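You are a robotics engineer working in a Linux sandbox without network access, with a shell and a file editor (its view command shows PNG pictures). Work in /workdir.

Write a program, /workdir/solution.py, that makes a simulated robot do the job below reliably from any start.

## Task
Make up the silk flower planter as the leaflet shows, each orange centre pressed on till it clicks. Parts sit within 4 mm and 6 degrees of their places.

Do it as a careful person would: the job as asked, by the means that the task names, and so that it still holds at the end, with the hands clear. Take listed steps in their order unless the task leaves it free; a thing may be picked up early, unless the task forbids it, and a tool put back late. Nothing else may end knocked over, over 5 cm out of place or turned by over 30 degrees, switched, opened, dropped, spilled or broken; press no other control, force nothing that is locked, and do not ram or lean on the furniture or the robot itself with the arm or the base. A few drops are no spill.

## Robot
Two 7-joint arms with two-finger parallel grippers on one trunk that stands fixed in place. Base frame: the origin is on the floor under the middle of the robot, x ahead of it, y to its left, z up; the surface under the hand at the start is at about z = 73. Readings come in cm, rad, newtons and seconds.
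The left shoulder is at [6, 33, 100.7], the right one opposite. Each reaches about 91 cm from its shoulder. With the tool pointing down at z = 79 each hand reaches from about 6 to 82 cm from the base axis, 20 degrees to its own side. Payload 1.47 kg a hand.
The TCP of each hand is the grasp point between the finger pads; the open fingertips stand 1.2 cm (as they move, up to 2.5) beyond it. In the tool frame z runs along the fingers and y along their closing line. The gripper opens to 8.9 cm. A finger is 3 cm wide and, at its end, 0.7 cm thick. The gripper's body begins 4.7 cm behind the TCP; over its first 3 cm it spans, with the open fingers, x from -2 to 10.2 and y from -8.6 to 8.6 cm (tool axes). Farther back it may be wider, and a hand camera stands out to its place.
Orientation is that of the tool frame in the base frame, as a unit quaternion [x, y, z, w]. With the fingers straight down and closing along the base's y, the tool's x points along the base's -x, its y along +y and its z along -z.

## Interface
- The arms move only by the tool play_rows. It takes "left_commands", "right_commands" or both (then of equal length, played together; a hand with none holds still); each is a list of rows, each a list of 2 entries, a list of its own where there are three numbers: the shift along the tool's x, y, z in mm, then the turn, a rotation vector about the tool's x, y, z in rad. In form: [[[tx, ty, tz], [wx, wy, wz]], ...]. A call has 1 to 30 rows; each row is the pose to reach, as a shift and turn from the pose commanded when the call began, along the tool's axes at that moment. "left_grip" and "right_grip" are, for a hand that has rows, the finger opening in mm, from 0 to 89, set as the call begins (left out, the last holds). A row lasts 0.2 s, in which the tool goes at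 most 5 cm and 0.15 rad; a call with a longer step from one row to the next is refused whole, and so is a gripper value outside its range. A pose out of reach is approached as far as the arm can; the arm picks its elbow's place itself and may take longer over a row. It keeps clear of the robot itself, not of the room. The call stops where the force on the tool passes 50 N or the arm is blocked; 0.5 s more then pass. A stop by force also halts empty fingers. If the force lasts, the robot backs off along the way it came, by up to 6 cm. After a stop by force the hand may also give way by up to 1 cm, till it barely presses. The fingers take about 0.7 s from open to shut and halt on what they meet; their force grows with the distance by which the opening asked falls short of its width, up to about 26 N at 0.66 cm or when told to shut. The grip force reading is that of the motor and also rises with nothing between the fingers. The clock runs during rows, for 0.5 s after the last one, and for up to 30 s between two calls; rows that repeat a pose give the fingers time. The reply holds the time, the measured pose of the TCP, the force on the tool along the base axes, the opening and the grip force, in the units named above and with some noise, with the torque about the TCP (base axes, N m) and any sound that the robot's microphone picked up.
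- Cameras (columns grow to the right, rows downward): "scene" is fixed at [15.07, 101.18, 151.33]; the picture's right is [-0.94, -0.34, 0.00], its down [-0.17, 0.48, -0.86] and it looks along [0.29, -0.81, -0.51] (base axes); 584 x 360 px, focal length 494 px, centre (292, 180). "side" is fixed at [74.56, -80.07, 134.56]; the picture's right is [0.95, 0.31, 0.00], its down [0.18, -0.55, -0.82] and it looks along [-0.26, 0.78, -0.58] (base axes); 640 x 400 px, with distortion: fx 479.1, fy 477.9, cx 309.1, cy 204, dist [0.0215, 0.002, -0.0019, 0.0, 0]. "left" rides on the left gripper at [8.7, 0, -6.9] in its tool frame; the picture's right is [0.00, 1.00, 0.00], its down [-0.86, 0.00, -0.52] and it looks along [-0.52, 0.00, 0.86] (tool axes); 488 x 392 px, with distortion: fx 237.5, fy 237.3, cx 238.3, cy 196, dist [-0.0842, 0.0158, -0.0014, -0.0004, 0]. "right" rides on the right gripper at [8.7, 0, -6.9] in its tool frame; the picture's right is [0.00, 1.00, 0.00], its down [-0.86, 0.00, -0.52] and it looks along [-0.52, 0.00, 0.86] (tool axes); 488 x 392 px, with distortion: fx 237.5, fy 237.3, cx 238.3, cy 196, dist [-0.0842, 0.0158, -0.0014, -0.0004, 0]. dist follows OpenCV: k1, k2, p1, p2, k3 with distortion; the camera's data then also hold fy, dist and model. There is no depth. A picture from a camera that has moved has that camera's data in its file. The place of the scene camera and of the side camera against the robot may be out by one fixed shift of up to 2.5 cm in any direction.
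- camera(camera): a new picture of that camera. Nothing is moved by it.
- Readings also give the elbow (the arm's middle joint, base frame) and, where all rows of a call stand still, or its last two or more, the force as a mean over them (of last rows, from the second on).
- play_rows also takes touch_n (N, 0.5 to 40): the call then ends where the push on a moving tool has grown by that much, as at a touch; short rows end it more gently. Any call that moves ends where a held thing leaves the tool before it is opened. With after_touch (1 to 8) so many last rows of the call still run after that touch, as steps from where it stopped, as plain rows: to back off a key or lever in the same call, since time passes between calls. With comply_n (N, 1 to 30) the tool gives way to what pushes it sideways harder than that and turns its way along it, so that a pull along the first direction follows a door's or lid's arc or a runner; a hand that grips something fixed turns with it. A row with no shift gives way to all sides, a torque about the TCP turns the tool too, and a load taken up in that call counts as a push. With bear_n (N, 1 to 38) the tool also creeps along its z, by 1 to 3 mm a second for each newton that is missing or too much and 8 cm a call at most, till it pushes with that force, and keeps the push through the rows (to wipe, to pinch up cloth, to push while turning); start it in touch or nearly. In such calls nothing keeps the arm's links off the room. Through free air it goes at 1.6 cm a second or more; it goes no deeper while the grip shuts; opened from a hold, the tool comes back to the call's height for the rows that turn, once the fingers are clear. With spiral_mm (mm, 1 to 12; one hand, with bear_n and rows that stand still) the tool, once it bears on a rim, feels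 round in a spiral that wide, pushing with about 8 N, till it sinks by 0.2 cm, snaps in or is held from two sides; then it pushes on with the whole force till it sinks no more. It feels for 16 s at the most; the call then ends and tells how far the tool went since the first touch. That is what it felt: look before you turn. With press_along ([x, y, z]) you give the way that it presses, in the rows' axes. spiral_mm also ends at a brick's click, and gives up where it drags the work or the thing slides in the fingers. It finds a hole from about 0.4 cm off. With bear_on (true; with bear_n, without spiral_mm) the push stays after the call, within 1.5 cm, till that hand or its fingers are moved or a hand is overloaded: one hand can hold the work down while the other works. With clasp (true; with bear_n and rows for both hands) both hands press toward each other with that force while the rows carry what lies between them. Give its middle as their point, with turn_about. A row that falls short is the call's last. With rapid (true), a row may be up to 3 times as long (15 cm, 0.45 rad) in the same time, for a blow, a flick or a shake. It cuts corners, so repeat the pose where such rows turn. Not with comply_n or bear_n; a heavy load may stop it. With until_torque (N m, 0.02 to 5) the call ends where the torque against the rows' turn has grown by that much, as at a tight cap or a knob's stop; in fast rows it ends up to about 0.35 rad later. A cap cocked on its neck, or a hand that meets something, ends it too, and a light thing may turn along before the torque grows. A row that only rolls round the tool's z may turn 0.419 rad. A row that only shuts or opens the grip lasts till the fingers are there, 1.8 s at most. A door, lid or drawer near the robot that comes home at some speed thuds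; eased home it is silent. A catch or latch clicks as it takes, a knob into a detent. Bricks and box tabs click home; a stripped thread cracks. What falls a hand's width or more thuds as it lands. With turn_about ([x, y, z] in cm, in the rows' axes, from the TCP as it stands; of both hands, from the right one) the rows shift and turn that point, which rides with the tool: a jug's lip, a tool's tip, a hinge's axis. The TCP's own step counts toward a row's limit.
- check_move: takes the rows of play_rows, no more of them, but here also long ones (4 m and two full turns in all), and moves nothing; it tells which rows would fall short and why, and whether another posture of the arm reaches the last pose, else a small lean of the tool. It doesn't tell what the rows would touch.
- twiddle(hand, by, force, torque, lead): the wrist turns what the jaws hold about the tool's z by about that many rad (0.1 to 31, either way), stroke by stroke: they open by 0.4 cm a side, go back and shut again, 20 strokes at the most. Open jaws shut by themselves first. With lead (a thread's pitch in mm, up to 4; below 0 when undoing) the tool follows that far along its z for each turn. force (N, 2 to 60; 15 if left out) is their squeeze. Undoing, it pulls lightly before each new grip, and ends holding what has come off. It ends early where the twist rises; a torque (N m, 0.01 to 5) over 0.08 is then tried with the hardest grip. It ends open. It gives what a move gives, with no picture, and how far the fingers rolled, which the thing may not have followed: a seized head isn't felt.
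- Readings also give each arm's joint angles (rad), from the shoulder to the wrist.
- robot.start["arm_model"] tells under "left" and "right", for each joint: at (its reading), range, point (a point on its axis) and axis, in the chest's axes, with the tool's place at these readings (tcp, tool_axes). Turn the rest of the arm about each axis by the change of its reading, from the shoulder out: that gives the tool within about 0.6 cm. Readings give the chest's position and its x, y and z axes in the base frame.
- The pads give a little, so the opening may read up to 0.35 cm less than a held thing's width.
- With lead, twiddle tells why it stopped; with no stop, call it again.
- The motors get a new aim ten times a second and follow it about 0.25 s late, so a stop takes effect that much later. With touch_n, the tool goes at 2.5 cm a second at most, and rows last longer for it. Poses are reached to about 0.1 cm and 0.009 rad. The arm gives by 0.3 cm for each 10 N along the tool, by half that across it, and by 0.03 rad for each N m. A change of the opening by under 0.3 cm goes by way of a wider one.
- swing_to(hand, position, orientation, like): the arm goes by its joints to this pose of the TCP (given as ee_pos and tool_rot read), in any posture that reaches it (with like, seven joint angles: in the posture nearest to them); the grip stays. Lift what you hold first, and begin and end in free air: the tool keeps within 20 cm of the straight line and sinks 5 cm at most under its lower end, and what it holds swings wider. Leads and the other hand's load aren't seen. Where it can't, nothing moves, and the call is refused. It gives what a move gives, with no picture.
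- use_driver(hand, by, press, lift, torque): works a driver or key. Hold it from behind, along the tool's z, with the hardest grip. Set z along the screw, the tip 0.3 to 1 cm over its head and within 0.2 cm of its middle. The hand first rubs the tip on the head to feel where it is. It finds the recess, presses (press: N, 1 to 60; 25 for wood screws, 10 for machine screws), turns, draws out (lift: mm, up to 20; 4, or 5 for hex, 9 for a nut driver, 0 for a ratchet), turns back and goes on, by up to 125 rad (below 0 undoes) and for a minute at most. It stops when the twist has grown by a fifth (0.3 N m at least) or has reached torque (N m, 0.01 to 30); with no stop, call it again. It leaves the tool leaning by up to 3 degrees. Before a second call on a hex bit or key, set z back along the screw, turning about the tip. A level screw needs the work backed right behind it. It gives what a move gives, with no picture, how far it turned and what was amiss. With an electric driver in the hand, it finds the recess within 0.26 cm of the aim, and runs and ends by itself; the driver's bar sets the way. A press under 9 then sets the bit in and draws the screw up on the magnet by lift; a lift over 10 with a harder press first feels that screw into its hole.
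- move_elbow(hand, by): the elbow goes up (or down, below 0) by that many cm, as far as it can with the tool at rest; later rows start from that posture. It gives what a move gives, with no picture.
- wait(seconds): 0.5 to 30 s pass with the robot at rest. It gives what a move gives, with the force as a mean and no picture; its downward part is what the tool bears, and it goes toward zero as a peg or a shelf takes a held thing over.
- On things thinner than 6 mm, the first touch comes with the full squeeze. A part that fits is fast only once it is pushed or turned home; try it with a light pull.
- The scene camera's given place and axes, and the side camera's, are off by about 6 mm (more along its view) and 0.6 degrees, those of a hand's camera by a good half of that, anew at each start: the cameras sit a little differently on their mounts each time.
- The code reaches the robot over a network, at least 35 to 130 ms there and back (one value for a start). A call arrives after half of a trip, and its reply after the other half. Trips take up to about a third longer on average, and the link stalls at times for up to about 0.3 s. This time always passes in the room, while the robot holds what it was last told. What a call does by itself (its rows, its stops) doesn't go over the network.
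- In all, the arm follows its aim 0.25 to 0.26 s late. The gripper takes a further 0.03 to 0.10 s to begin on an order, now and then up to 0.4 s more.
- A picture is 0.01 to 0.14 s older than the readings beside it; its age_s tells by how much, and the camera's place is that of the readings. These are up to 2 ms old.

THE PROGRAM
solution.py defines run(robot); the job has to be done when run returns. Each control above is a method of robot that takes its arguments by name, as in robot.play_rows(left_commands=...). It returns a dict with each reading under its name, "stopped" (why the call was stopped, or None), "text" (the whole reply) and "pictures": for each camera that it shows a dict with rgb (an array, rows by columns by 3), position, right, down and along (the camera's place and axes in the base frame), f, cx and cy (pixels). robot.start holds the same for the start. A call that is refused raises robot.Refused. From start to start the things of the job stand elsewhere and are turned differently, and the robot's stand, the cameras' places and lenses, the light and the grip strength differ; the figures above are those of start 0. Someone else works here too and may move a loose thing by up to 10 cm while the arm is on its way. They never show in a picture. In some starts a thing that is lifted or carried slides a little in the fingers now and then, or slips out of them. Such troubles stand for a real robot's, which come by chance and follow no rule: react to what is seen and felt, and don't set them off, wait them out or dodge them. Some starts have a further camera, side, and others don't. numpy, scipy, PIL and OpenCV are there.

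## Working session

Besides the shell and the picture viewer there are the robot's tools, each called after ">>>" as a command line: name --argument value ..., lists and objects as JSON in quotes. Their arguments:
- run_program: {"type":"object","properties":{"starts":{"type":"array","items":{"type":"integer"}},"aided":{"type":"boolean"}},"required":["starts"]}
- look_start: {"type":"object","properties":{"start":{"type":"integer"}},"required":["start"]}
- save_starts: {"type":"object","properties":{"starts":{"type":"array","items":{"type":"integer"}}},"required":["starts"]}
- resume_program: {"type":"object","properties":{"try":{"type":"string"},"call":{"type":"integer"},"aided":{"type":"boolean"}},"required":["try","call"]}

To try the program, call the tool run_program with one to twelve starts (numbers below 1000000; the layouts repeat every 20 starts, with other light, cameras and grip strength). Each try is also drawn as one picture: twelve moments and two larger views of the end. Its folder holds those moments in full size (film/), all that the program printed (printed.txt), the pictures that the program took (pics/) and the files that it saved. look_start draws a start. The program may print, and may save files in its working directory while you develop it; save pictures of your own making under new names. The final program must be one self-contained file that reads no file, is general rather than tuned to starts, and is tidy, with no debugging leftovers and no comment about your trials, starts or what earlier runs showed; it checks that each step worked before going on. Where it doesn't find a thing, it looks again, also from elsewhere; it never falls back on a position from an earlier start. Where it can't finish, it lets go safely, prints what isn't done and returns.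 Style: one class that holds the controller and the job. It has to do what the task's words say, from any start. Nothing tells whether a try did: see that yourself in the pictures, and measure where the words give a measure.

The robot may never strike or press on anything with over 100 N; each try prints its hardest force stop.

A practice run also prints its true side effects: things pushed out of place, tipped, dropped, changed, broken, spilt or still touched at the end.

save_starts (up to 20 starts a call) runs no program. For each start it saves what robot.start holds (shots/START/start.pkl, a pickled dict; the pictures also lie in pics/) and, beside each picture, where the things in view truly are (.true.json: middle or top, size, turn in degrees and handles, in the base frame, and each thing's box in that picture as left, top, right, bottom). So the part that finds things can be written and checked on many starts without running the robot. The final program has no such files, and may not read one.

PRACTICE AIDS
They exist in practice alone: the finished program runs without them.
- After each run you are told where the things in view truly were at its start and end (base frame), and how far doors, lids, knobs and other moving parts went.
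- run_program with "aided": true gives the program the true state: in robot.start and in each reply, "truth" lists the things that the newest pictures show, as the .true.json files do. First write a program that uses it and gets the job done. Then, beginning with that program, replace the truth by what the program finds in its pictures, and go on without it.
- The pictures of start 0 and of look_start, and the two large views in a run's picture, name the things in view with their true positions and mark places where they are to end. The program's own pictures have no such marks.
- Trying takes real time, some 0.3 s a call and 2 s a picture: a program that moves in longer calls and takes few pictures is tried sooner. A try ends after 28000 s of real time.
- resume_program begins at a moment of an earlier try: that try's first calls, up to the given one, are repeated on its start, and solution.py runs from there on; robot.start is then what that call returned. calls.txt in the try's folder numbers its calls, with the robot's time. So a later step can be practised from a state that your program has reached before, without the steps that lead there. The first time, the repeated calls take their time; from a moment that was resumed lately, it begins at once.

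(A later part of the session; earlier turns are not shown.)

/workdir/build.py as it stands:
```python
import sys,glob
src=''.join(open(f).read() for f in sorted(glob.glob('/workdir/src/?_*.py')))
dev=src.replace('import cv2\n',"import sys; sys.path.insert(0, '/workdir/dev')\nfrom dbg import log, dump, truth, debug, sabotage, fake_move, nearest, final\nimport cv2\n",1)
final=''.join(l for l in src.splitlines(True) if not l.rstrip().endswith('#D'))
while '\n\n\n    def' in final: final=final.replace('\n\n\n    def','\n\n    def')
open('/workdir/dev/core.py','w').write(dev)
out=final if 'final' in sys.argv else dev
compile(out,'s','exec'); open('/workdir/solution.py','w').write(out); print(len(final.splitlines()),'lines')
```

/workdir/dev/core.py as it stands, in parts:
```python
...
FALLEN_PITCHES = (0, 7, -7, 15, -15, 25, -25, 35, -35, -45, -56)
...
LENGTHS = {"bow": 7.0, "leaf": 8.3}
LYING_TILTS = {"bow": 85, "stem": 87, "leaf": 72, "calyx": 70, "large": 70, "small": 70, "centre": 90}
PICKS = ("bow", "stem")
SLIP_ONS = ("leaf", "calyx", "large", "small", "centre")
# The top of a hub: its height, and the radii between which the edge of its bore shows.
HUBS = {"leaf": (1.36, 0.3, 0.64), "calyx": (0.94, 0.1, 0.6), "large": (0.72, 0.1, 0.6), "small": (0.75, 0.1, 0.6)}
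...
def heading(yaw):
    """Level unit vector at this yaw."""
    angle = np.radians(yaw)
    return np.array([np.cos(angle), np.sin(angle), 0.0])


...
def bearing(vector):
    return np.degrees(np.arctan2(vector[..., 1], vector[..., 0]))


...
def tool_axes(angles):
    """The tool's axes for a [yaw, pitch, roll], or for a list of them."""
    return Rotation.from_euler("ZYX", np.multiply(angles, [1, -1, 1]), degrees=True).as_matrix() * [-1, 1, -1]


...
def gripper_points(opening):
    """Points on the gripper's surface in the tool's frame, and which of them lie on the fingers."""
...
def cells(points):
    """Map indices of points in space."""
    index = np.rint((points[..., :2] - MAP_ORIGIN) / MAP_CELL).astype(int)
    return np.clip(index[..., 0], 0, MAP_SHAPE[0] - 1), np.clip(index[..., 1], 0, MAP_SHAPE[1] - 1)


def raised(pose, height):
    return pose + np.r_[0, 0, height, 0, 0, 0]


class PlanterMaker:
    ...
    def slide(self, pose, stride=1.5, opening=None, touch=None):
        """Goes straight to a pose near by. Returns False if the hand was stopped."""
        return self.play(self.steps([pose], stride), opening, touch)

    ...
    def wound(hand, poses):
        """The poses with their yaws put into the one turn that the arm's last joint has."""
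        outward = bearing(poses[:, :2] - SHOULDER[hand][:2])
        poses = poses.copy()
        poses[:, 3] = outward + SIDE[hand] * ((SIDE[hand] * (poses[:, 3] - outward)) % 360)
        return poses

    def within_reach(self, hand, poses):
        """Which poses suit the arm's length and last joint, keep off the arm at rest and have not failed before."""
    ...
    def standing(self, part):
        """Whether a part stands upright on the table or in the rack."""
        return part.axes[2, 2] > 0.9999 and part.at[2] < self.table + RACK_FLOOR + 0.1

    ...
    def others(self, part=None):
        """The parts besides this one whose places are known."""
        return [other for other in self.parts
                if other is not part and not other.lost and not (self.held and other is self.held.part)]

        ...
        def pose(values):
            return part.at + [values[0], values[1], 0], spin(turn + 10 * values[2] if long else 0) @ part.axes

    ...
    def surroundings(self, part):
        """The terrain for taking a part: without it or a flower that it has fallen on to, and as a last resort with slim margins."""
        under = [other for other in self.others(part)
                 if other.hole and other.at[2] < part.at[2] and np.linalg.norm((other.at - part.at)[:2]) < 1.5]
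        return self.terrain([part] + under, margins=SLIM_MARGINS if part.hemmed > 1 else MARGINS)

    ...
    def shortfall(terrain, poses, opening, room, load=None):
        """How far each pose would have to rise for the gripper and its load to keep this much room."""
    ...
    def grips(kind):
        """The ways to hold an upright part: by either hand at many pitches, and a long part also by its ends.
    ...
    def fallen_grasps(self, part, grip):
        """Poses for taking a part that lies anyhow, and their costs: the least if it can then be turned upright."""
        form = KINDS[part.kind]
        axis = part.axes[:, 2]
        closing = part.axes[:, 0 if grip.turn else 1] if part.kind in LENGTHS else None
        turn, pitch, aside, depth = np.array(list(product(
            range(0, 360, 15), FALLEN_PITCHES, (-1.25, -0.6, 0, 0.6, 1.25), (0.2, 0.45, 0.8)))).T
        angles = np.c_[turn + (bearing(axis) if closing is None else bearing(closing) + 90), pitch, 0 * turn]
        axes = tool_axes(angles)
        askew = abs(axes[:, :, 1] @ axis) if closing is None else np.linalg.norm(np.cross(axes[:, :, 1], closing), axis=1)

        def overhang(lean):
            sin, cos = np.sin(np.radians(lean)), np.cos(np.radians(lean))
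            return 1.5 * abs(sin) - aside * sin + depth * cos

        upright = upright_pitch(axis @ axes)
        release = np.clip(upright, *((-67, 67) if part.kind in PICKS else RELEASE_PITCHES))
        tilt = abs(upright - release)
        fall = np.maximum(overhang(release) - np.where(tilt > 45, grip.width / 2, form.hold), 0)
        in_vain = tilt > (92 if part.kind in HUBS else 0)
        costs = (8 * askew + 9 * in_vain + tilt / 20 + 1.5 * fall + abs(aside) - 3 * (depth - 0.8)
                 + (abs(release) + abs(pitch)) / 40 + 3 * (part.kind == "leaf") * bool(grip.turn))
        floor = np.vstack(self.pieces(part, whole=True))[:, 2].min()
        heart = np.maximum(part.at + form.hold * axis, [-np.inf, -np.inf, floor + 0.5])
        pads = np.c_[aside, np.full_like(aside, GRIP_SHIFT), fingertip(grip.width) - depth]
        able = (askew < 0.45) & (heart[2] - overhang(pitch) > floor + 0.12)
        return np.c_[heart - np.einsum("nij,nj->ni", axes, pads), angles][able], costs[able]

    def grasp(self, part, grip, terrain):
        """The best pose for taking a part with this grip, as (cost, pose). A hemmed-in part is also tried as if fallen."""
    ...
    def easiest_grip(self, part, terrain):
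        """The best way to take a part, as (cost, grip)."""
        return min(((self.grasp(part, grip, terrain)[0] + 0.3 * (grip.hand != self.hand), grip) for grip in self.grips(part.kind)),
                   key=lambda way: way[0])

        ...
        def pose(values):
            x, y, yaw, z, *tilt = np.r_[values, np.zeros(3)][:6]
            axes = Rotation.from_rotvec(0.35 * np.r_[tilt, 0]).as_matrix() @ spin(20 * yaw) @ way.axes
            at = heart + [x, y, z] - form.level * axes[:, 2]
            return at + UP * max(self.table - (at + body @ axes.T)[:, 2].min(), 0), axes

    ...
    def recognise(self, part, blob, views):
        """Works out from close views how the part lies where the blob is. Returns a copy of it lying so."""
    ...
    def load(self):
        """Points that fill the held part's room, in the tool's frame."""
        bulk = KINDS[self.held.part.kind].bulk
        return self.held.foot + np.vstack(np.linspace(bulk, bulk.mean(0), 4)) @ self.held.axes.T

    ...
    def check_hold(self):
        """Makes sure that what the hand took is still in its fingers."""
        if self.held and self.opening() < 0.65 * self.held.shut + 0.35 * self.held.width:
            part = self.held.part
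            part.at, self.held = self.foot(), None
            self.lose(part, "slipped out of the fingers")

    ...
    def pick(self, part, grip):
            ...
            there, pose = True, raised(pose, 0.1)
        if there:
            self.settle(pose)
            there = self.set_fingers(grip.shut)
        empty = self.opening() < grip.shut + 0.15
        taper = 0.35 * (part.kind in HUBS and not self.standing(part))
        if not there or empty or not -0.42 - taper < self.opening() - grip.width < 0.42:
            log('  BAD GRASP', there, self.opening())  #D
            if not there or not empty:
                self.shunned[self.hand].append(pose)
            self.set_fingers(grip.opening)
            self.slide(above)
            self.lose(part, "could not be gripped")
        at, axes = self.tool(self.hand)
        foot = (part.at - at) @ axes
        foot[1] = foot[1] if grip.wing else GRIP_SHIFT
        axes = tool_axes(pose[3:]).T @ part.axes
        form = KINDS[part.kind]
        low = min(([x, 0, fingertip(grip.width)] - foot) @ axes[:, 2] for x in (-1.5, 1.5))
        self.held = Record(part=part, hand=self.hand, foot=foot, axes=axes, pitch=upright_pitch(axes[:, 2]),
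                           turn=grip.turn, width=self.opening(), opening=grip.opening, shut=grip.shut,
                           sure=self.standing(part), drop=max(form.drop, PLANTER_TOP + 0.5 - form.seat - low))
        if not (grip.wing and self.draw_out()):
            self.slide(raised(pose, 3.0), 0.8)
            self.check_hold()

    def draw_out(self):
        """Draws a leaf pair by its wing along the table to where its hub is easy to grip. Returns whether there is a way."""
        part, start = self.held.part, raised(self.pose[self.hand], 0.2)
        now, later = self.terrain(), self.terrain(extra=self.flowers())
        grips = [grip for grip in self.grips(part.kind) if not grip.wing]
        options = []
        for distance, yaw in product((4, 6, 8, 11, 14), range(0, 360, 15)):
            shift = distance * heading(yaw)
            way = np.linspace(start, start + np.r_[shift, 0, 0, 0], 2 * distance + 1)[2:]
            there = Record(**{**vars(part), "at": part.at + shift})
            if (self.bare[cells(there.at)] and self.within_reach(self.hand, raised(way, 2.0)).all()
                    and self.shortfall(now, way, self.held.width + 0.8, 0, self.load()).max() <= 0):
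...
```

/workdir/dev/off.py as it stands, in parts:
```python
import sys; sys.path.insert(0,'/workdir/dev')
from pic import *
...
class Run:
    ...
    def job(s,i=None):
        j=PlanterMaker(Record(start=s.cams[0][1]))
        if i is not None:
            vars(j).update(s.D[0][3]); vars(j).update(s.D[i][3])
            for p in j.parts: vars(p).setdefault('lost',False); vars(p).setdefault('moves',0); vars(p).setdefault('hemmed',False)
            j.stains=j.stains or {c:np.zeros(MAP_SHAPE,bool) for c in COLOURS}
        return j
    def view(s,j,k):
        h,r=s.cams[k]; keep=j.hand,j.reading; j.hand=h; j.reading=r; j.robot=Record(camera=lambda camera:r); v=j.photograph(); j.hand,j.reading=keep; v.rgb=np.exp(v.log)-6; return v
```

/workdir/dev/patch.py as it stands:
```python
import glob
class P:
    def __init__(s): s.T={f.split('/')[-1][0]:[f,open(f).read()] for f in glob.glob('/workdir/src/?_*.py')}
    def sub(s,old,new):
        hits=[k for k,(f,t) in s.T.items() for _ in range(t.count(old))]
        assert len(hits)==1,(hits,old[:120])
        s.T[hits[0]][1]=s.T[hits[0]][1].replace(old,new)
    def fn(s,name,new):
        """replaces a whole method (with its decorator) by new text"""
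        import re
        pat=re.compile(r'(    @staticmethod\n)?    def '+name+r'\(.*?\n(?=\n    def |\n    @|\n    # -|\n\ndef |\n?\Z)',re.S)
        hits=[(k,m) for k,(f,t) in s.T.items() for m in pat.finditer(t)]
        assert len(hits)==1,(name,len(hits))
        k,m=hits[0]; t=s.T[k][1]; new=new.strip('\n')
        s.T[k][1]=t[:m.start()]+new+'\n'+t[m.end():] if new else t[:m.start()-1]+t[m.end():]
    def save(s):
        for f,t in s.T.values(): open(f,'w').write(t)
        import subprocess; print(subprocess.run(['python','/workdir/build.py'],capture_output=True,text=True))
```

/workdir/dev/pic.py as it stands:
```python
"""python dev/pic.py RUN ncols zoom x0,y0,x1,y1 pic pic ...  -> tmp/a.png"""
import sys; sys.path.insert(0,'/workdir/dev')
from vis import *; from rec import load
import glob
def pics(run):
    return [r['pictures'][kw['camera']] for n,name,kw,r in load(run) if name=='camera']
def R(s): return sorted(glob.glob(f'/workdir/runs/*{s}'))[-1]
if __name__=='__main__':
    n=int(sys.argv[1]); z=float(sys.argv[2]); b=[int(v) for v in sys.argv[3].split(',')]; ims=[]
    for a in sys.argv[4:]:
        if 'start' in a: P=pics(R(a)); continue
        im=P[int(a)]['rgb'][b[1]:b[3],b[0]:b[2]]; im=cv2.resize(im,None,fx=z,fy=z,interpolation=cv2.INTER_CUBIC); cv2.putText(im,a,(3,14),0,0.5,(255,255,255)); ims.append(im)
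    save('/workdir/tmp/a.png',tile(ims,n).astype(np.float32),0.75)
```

View /workdir/tmp/a.png

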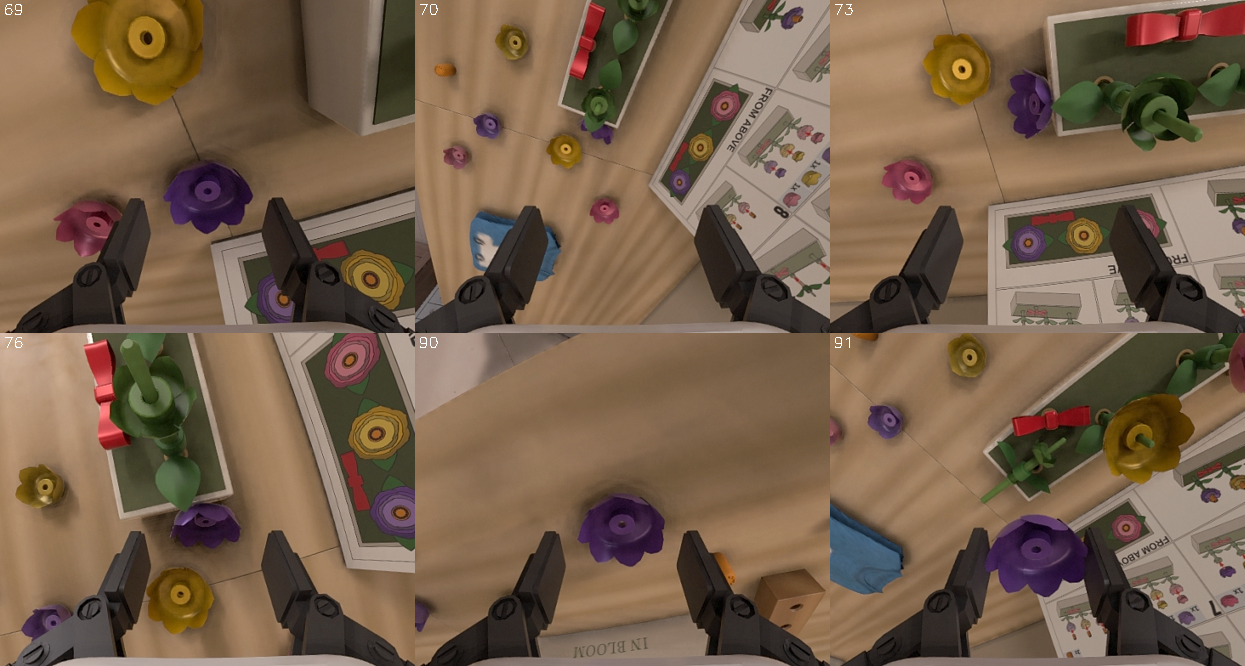

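```bash
cd /workdir && awk '/SABOTAGE leaf/{f=1} f' runs/034_start2009/log.txt | grep "FOUND\|PLAN\|MISHAP\|BAD\|SABOT" | sed 's/np.float[0-9]*//g; s/  */ /g' | cut -c1-120 | head -22; echo; grep -h "FOUND leaf" runs/021_start842/log.txt runs/016_start487/log.txt | sed 's/np.float[0-9]*//g; s/  */ /g' | cut -c1-120 | head -5;  echo; awk '/SABOTAGE small/{f=1} f' runs/034_start2101/log.txt | grep "FOUND\|SABOT" | sed 's/np.float[0-9]*//g; s/  */ /g' | cut -c1-120 | head -3
```

```text
SABOTAGE leaf [-7.7 30. 6.9] 26
MISHAP the green leaf slipped out of the fingers
 FOUND leaf [50.9 26.8 73. ] tilt 0 None 0.8 TRUE ([-0.1, 0.1], 0.0, 'yaw', (74.0), 'tilt', 0)
PLAN leaf [] [50.9 26.8 73. ] right 38 -12
PLAN leaf ['purple'] [46.5 -2.9 73. ] right 0 0
PLAN leaf [] [81.5 25.1 73. ] left -38 38
PLAN leaf ['pink'] [67.5 25.2 73. ] left 0 0
MISHAP the green leaf slipped out of the fingers
 FOUND leaf [68.2 24.7 73.9] tilt 72 None 0.67 TRUE ([-0.1, 0.1], -0.3, 'yaw', (71.0), 'tilt', 72)
PLAN leaf [] [68.2 24.7 73.9] left 0 90
MISHAP the green leaf is not where it was
 FOUND leaf [67.4 16.5 73.9] tilt 72 None 0.64 TRUE ([0.0, -0.0], -0.3, 'yaw', (-88.0), 'tilt', 72)
PLAN leaf [] [67.4 16.5 73.9] left 0 90
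 BAD GRASP True 7.15
MISHAP the green leaf could not be gripped
 FOUND leaf [67.2 16.5 73.9] tilt 72 None 0.67 TRUE ([0.0, 0.1], -0.3, 'yaw', (-90.0), 'tilt', 72)
PLAN leaf [] [67.2 16.5 73.9] left 0 90
 BAD GRASP True 7.14
MISHAP the green leaf could not be gripped
 FOUND leaf [66.9 16.5 73.9] tilt 72 None 0.66 TRUE ([-0.1, 0.0], -0.3, 'yaw', (88.0), 'tilt', 72)
PLAN leaf [] [66.9 16.5 73.9] left 0 90
 BAD GRASP True 7.14

 FOUND leaf [ 41.7 -12.2 74. ] tilt 73 None 0.58 TRUE ([0.0, 0.1], -0.3, 'yaw', (54.3), 'tilt', 72)
 FOUND leaf [ 52.3 -17.6 80.2] tilt 6 None 0.68 TRUE ([-0.0, -0.0], 7.1, 'yaw', (3.3), 'tilt', 0)
 FOUND leaf [32.8 10.5 73. ] tilt 0 None 0.8 TRUE ([-0.0, 0.1], 0.0, 'yaw', (51.3), 'tilt', 0)
 FOUND leaf [ 37.5 -18.2 73. ] tilt 0 None 0.83 TRUE ([-0.0, 0.0], 0.0, 'yaw', (70.3), 'tilt', 0)
 FOUND leaf [ 42.5 -10.6 73.4] tilt 19 None 0.74 TRUE ([-0.0, 0.2], -1.2, 'yaw', (-48.7), 'tilt', 20)

SABOTAGE small [-0.1 -5.2 17.3] 46
 FOUND small [66.6 -9.6 77.7] tilt 0 None 0.61 TRUE ([0.1, -0.2], 6.2, 'yaw', (-50.9), 'tilt', 45)
 FOUND small [ 86.6 -16. 78.2] tilt 91 None 0.68 TRUE ([-19.2, 6.2], 6.1, 'yaw', (-49.9), 'tilt', 42)
```

```bash
cd /workdir && python - <<'E'
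import sys; sys.path.insert(0,'/workdir/dev')
from patch import P
p=P()
p.sub('''        closing = part.axes[:, 0 if grip.turn else 1] if part.kind in LENGTHS else None
        turn, pitch, aside, depth = np.array(list(product(
            range(0, 360, 15), FALLEN_PITCHES, (-1.25, -0.6, 0, 0.6, 1.25), (0.2, 0.45, 0.8)))).T
''','''        edgewise = part.kind == "leaf" and not grip.turn and abs(part.axes[2, 1]) > 0.7
        tips_down = part.kind == "leaf" and bool(grip.turn) and axis[2] < -0.5
        closing = part.axes[:, 0 if grip.turn else 2 if edgewise else 1] if part.kind in LENGTHS else None
        turn, pitch, aside, depth, hold = np.array(list(product(
            range(0, 360, 15), FALLEN_PITCHES, (-1.25, -0.6, 0, 0.6, 1.25), (0.2, 0.45, 0.8),
            (form.hold, *LOWER_HOLDS.get(part.kind, ()))))).T
''')
p.sub('''        in_vain = tilt > (92 if part.kind in HUBS else 0)
''','''        in_vain = (tilt > (92 if part.kind in HUBS else 0)) | edgewise
''')
p.sub('''+ abs(aside) - 3 * (depth - 0.8)
''','''+ abs(aside) - 3 * (depth - 0.8) + form.hold - hold
''')
p.sub('''        heart = np.maximum(part.at + form.hold * axis, [-np.inf, -np.inf, floor + 0.5])
''','''        heart = np.maximum(part.at + np.outer(hold, axis), [-np.inf, -np.inf, floor + 0.5])
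''')
p.sub('''        able = (askew < 0.45) & (heart[2] - overhang(pitch) > floor + 0.12)
''','''        able = (askew < 0.45) & (heart[:, 2] - overhang(pitch) > floor + 0.12) & (not tips_down)
''')
p.sub('''PICKS = ("bow", "stem")
''','''LOWER_HOLDS = {"stem": (7.2, 3.5)}
PICKS = ("bow", "stem")
''')
p.sub('''            if not there or not empty:
''','''            if not (there and empty and self.standing(part)):
''')
p.sub('''        if not (grip.wing and self.draw_out()):
            self.slide(raised(pose, 3.0), 0.8)
            self.check_hold()
''','''        if not (grip.wing and self.draw_out()):
            self.lift(terrain)

    def lift(self, terrain):
        """Lifts the held part, after moving it out from under whatever would catch it on its way up."""
        held, start = self.held, raised(self.pose[self.hand], 0.3)
        ends = start + [np.r_[distance * heading(yaw), 0, 0, 0] for distance, yaw in product((0, 1.5, 3, 4.5), range(0, 360, 30))]
        clear = self.shortfall(terrain, raised(ends, 2.7), held.width, 0, self.load()) <= 0
        clear &= (self.shortfall(terrain, ends, held.width, 0) <= 0) & self.within_reach(self.hand, raised(ends, 2.7))
        if clear.argmax() and not (held.sure and held.part.kind in PICKS):
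            log('  SIDESTEP', (ends[clear.argmax()] - start)[:2].round(1))  #D
            self.slide(ends[clear.argmax()], 0.3, touch=3)
        self.slide(raised(self.pose[self.hand], 3.0), 0.8)
        self.check_hold()
''')
p.save()
E
python dev/lint.py; cat > tmp/t71.py <<'E'
import sys; sys.path.insert(0,'/workdir/dev')
from off import *
import re
def state(name,kind,n):
    r=Run(name); idx=[i for i,d in enumerate(r.D) if d[0]=='examine' and d[4]['part'].kind==kind]
    i=idx[n]; j=r.job(i); kw=r.D[i][4]; npic=r.D[i][2]
    for p in j.parts: vars(p).setdefault('doubts',0)
    part=[p for p in j.parts if p.kind==kind and p.lost][0]
    views=[r.view(j,k) for k in range(npic-kw['n'],npic)]
    f=j.recognise(part,kw['blob'],views); part.at,part.axes,part.lost=f.at,f.axes,False
    return j,part
for name,kind,n in (('034_start2067','stem',0),('034_start2086','leaf',0),('034_start2143','leaf',0),('034_start2143','leaf',1),('034_start2009','leaf',1),('034_start2009','leaf',2),('034_start2228','large',0),('033_start2101','calyx',0)):
    j,part=state(name,kind,n); print(name,kind,part.at,part.axes[:,2])
    for h in (0,2):
        part.hemmed=h; t=time.time(); T=j.surroundings(part); c,g=j.easiest_grip(part,T); pose=j.grasp(part,g,T)[1]
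        print('  ',h,round(c,1),g.hand,g.turn,pose,round(time.time()-t,1),'s')
        if np.isfinite(c):
            j.hand=g.hand; ax=tool_axes(pose[3:]); j.pose[j.hand]=pose
            j.held=Record(part=part,foot=(part.at-pose[:3])@ax,axes=ax.T@part.axes,width=g.width,sure=False)
            j.slide=lambda *a,**k:None; j.check_hold=lambda:None; j.lift(T); j.held=None; break
E
python tmp/t71.py
```

```text
CompletedProcess(args=['python', '/workdir/build.py'], returncode=0, stdout='1660 lines\n', stderr='')
undefined self. set() unused methods set()
undefined names set() unused set()
long lines []
  WAYS [(87, 0.5, None, 0.73), (87, 0.5, None, 0.72), (87, 0.5, None, 0.63), (87, 0.5, None, 0.72), (90, 0.8, None, 0.78)]
034_start2067 stem [68.78 16.87 73.78] [-0.83 -0.56 -0.  ]
   0 25.8 left 0 [ 66.34  15.3   75.99  49.06 -15.     0.  ] 0.5 s
  WAYS [(180, 1.2, None, 0.74), (0, 0.0, None, 0.6), (72, 0.9, None, 0.5), (180, 1.2, None, 0.74), (180, 1.2, None, 0.74)]
034_start2086 leaf [46.26 26.94 74.2 ] [-0.  0. -1.]
   0 inf left 0 [ 47.14  27.83  75.8  221.41   0.     0.  ] 0.2 s
   2 inf left 0 [ 47.14  27.83  75.8  221.41   0.     0.  ] 0.2 s
  WAYS [(180, 1.2, None, 0.81), (0, 0.0, None, 0.67), (72, 0.9, None, 0.54), (180, 1.2, None, 0.81), (180, 1.2, None, 0.81)]
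034_start2143 leaf [46.56  9.52 74.23] [-0.  0. -1.]
   0 18.0 left 0 [46.73  9.54 76.14 36.95 25.    0.  ] 0.1 s
  WAYS [(180, 1.2, None, 0.76), (0, 0.0, None, 0.6), (72, 0.9, None, 0.48), (180, 1.2, None, 0.76), (180, 1.2, None, 0.76)]
034_start2143 leaf [38.37 12.98 74.23] [ 0.  0. -1.]
   0 22.8 right 0 [ 37.25  13.55  75.83 -31.01   0.     0.  ] 0.2 s
  WAYS [(72, 0.9, None, 0.67), (0, 0.0, None, 0.39), (180, 1.2, None, 0.38), (72, 0.9, None, 0.67), (68, 0.9, None, 0.68)]
034_start2009 leaf [68.27 24.7  73.92] [0.3  0.9  0.31]
   0 6.7 left 90 [68.84 26.13 74.79 71.63 -7.    0.  ] 0.5 s
  WAYS [(72, 0.9, None, 0.64), (72, 0.9, None, 0.42), (0, 0.0, None, 0.32), (72, 0.9, None, 0.64), (69, 0.9, None, 0.64)]
034_start2009 leaf [67.38 16.47 73.92] [-0.03  0.95  0.31]
   0 11.6 left 0 [67.35 17.24 75.93  1.97  0.    0.  ] 0.5 s
  WAYS [(70, 2.1, None, 0.65), (70, 2.1, None, 0.65), (70, 2.1, None, 0.65), (70, 2.1, None, 0.65), (59, 1.8, None, 0.72)]
034_start2228 large [ 66.58 -23.5   74.78] [-0.22 -0.83  0.52]
   0 6.8 right 0 [  65.69  -26.47   75.97 -104.94  -35.      0.  ] 0.9 s
  WAYS [(0, 4.7, None, 0.74), (180, 5.5, None, 0.63), (70, 5.9, None, 0.62), (0, 4.7, None, 0.74), (22, 5.1, None, 0.78)]
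033_start2101 calyx [64.99 -4.43 78.15] [-0.04  0.38  0.92]
   0 inf left 0 [65.18 -5.36 81.17 95.73  0.    0.  ] 1.7 s
   2 7.5 right 0 [ 63.94  -3.4   80.57 -39.27   0.     0.  ] 1.9 s
```

```bash
cd /workdir && cat > tmp/t72.py <<'E'
exec(open('/workdir/tmp/t71.py').read().split("for name,kind")[0])
j,part=state('034_start2086','leaf',0); T=j.surroundings(part)
print(bearing(part.axes[:,0]))
for grip in j.grips('leaf'):
    if grip.pitch or grip.turn: continue
    poses,costs=j.fallen_grasps(part,grip); poses=j.wound(grip.hand,poses)
    able=j.within_reach(grip.hand,poses)&j.within_reach(grip.hand,raised(poses,3.5))
    sf=np.max([j.shortfall(T,poses,o,0) for o in (grip.width,grip.opening)],axis=0)
    print(grip.hand,len(poses),able.sum(),(sf<=0).sum())
    for k in np.argsort(sf+100*~able)[:3]:
        pts,f=gripper_points(grip.opening); w=poses[k,:3]+pts@tool_axes(poses[k,3:]).T; ix=cells(w)
        s=np.where(f,T[0][ix],T[1][ix]+0.3)-w[:,2]; m=s.argmax()
        print('  able',poses[k],round(sf[k],2),able[k],pts[m],w[m],(s>0).sum(),j.clutter[ix][m])
print([(p.kind,p.at[:2].round(1).tolist()) for p in j.others() if np.linalg.norm(p.at-part.at)<12], j.rack[::2,:2])
j,part=state('034_start2228','large',0); T=j.surroundings(part); c,g=j.easiest_grip(part,T); pose=j.grasp(part,g,T)[1]
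j.hand=g.hand; ax=tool_axes(pose[3:]); j.held=Record(part=part,foot=(part.at-pose[:3])@ax,axes=ax.T@part.axes,width=g.width,sure=False)
ends = raised(pose,0.3) + [np.r_[distance * heading(yaw), 0, 0, 0] for distance, yaw in product((0, 1.5, 3, 4.5), range(0, 360, 30))]
print(j.shortfall(T, raised(ends, 2.7), g.width, 0, j.load()).reshape(4,-1).round(1)); print(j.shortfall(T, ends, g.width, 0).reshape(4,-1).round(1))
E
python tmp/t72.py
```

```text
  WAYS [(180, 1.2, None, 0.74), (0, 0.0, None, 0.6), (72, 0.9, None, 0.5), (180, 1.2, None, 0.74), (180, 1.2, None, 0.74)]
-138.58993318022144
left 102 101 0
  able [ 46.88  28.03  75.8  236.41   0.     0.  ] 0.72 True [-1.5   3.15  1.07] [48.67 25.04 74.72] 3 0.0
  able [ 46.72  27.79  75.93 236.41  -7.     0.  ] 0.76 True [-1.5   3.15  1.07] [48.59 24.91 74.68] 6 0.0
  able [ 46.52  27.49  76.04 236.41 -15.     0.  ] 0.83 True [-1.5   3.15  1.07] [48.5  24.78 74.61] 6 0.0
right 102 33 0
  able [  46.52   27.49   76.04 -123.59  -15.      0.  ] 0.83 True [-1.5   3.15  1.07] [48.5  24.78 74.61] 6 0.0
  able [  46.27   27.11   76.11 -123.59  -25.      0.  ] 1.04 True [-1.5   2.4   1.17] [47.79 25.07 74.41] 9 0.0
  able [  46.02   26.73   76.09 -123.59  -35.      0.  ] 1.18 True [-1.5   2.4   1.17] [47.71 24.94 74.27] 13 0.0
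[('leaf', [46.3, 26.9]), ('calyx', [40.3, 31.1])] [[46.31 19.67]
 [44.93 23.85]
 [60.74 24.44]
 [59.36 28.62]]
  WAYS [(70, 2.1, None, 0.65), (70, 2.1, None, 0.65), (70, 2.1, None, 0.65), (70, 2.1, None, 0.65), (59, 1.8, None, 0.72)]
[[ 2.7  2.7  2.7  2.7  2.7  2.7  2.7  2.7  2.7  2.7  2.7  2.7]
 [ 4.4  5.   6.2  6.1  5.3  2.7  2.   1.3  1.3  1.6  2.   3.1]
 [ 0.1  5.   9.1  8.1  7.3  5.   2.  -1.3 -0.2 -0.5 -1.2 -1.7]
 [ 0.1  4.3 10.4 10.4  8.4  5.7 -1.2 -0.2 -0.2 -0.3 -1.2 -2.3]]
[[-0.4 -0.4 -0.4 -0.4 -0.4 -0.4 -0.4 -0.4 -0.4 -0.4 -0.4 -0.4]
 [-0.4  6.2  6.2  3.3  2.9  2.5 -0.4  0.9  1.5  1.5  1.5  1. ]
 [-0.4  7.   9.9  4.2  3.8  2.9 -0.4  0.9  1.5  1.5  1.5  1. ]
 [-0.6  7.  12.2  4.2  7.   6.2  1.5  1.5  1.5  1.5  1.5  0.3]]
```

```bash
cd /workdir && ls && wc -l src/* && cat dev/cfg.json && diff <(cat tmp/src_v8/*) <(cat src/*) | head -300
```

```text
build.py
dev
pics
runs
shots
solution.py
src
start0
tmp
  183 src/a_head.py
  203 src/b_move.py
  236 src/c_see.py
  195 src/d_survey.py
  283 src/e_plan.py
  126 src/f_find.py
  382 src/g_hand.py
   91 src/h_job.py
 1699 total
{"p":{"calyx":0.6,"small":0.25,"large":0.25,"leaf":0.3,"centre":0.2,"stem":0.1,"bow":0.15},"each":1,"tilt":[10,55],"move":0,"early":1}
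28c28
< FALLEN_PITCHES = (0, 15, -15, 25, -25, 35, -35, -45, -56)
---
> FALLEN_PITCHES = (0, 7, -7, 15, -15, 25, -25, 35, -35, -45, -56)
35a36
> SLIM_MARGINS = (0.0, 0.25, 0.5, 1.0)
98a100
> LOWER_HOLDS = {"stem": (7.2, 3.5)}
719c721
<             showing = np.max([self.votes(views, colour, height) for height in (0.5, 1.5, 3.0)], axis=0) > 2.5
---
>             showing = np.max([self.votes(views, colour, height) for height in np.r_[0.5, 1.5:8:1.5]], axis=0) > 2.5
735c737
<                           hole=None, lost=False, hemmed=False, moves=0)
---
>                           hole=None, lost=False, hemmed=0, moves=0, doubts=0)
842c844
<     def terrain(self, without=(), extra=()):
---
>     def terrain(self, without=(), extra=(), margins=MARGINS):
845c847
<         return [self.table + self.widened(heights + (heights > 0) * np.float32(margin / 2 - 0.1), margin) for margin in MARGINS]
---
>         return [self.table + self.widened(heights + (heights > 0) * np.float32(margin / 2 - 0.1), margin) for margin in margins]
848,850c850,853
<         """The terrain for taking a part: without it, and without a flower that it has fallen on to."""
<         return self.terrain([part] + [other for other in self.others(part) if other.hole and other.at[2] < part.at[2]
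<                                       and np.linalg.norm((other.at - part.at)[:2]) < 1.5])
---
>         """The terrain for taking a part: without it or a flower that it has fallen on to, and as a last resort with slim margins."""
>         under = [other for other in self.others(part)
>                  if other.hole and other.at[2] < part.at[2] and np.linalg.norm((other.at - part.at)[:2]) < 1.5]
>         return self.terrain([part] + under, margins=SLIM_MARGINS if part.hemmed > 1 else MARGINS)
918,920c921,926
<         closing = part.axes[:, 0 if grip.turn else 1] if part.kind in LENGTHS else None
<         turn, pitch, aside, depth = np.array(list(product(
<             range(0, 360, 15), FALLEN_PITCHES, (-1.25, -0.6, 0, 0.6, 1.25), (0.2, 0.45, 0.8)))).T
---
>         edgewise = part.kind == "leaf" and not grip.turn and abs(part.axes[2, 1]) > 0.7
>         tips_down = part.kind == "leaf" and bool(grip.turn) and axis[2] < -0.5
>         closing = part.axes[:, 0 if grip.turn else 2 if edgewise else 1] if part.kind in LENGTHS else None
>         turn, pitch, aside, depth, hold = np.array(list(product(
>             range(0, 360, 15), FALLEN_PITCHES, (-1.25, -0.6, 0, 0.6, 1.25), (0.2, 0.45, 0.8),
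>             (form.hold, *LOWER_HOLDS.get(part.kind, ()))))).T
933,934c939,940
<         in_vain = tilt > (92 if part.kind in HUBS else 0)
<         costs = (8 * askew + 9 * in_vain + tilt / 20 + 1.5 * fall + abs(aside) - 3 * (depth - 0.8)
---
>         in_vain = (tilt > (92 if part.kind in HUBS else 0)) | edgewise
>         costs = (8 * askew + 9 * in_vain + tilt / 20 + 1.5 * fall + abs(aside) - 3 * (depth - 0.8) + form.hold - hold
937c943
<         heart = np.maximum(part.at + form.hold * axis, [-np.inf, -np.inf, floor + 0.5])
---
>         heart = np.maximum(part.at + np.outer(hold, axis), [-np.inf, -np.inf, floor + 0.5])
939c945
<         able = (askew < 0.45) & (heart[2] - overhang(pitch) > floor + 0.12)
---
>         able = (askew < 0.45) & (heart[:, 2] - overhang(pitch) > floor + 0.12) & (not tips_down)
1037c1043
<         loose[0].hemmed = True
---
>         loose[0].hemmed += 1
1250c1256
<         """Looks at a standing part from near by and notes just where it is."""
---
>         """Looks at a standing part from near by and notes just where it is. Each search for it lowers the match needed."""
1258,1259c1264,1265
<             if seen.overlap < (0.4 if part.moves > 3 or tall else 0.6) or np.linalg.norm(seen.at - part.at) > 1.5:
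<                 part.moves += 1
---
>             if seen.overlap < (0.4 if tall else 0.6) * 0.8 ** part.doubts or np.linalg.norm(seen.at - part.at) > 1.5:
>                 part.doubts += 1
1294c1300,1301
<         if not there or empty or abs(self.opening() - grip.width) > 0.42:
---
>         taper = 0.35 * (part.kind in HUBS and not self.standing(part))
>         if not there or empty or not -0.42 - taper < self.opening() - grip.width < 0.42:
1296c1303
<             if not there or not empty:
---
>             if not (there and empty and self.standing(part)):
1311,1312c1318,1330
<             self.slide(raised(pose, 3.0), 0.8)
<             self.check_hold()
---
>             self.lift(terrain)
> 
>     def lift(self, terrain):
>         """Lifts the held part, after moving it out from under whatever would catch it on its way up."""
>         held, start = self.held, raised(self.pose[self.hand], 0.3)
>         ends = start + [np.r_[distance * heading(yaw), 0, 0, 0] for distance, yaw in product((0, 1.5, 3, 4.5), range(0, 360, 30))]
>         clear = self.shortfall(terrain, raised(ends, 2.7), held.width, 0, self.load()) <= 0
>         clear &= (self.shortfall(terrain, ends, held.width, 0) <= 0) & self.within_reach(self.hand, raised(ends, 2.7))
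>         if clear.argmax() and not (held.sure and held.part.kind in PICKS):
>             log('  SIDESTEP', (ends[clear.argmax()] - start)[:2].round(1))  #D
>             self.slide(ends[clear.argmax()], 0.3, touch=3)
>         self.slide(raised(self.pose[self.hand], 3.0), 0.8)
>         self.check_hold()
1344c1362
<         part.axes, part.hole, part.hemmed = spin(self.pose[self.hand][3] + held.turn), hole, False
---
>         part.axes, part.hole, part.hemmed, part.doubts = spin(self.pose[self.hand][3] + held.turn), hole, 0, 0
1384c1402
<                 there = Record(kind=part.kind, hole=None, hemmed=False, at=pose[:3] + axes @ held.foot if lying else spots[index],
---
>                 there = Record(kind=part.kind, hole=None, hemmed=0, at=pose[:3] + axes @ held.foot if lying else spots[index],
```

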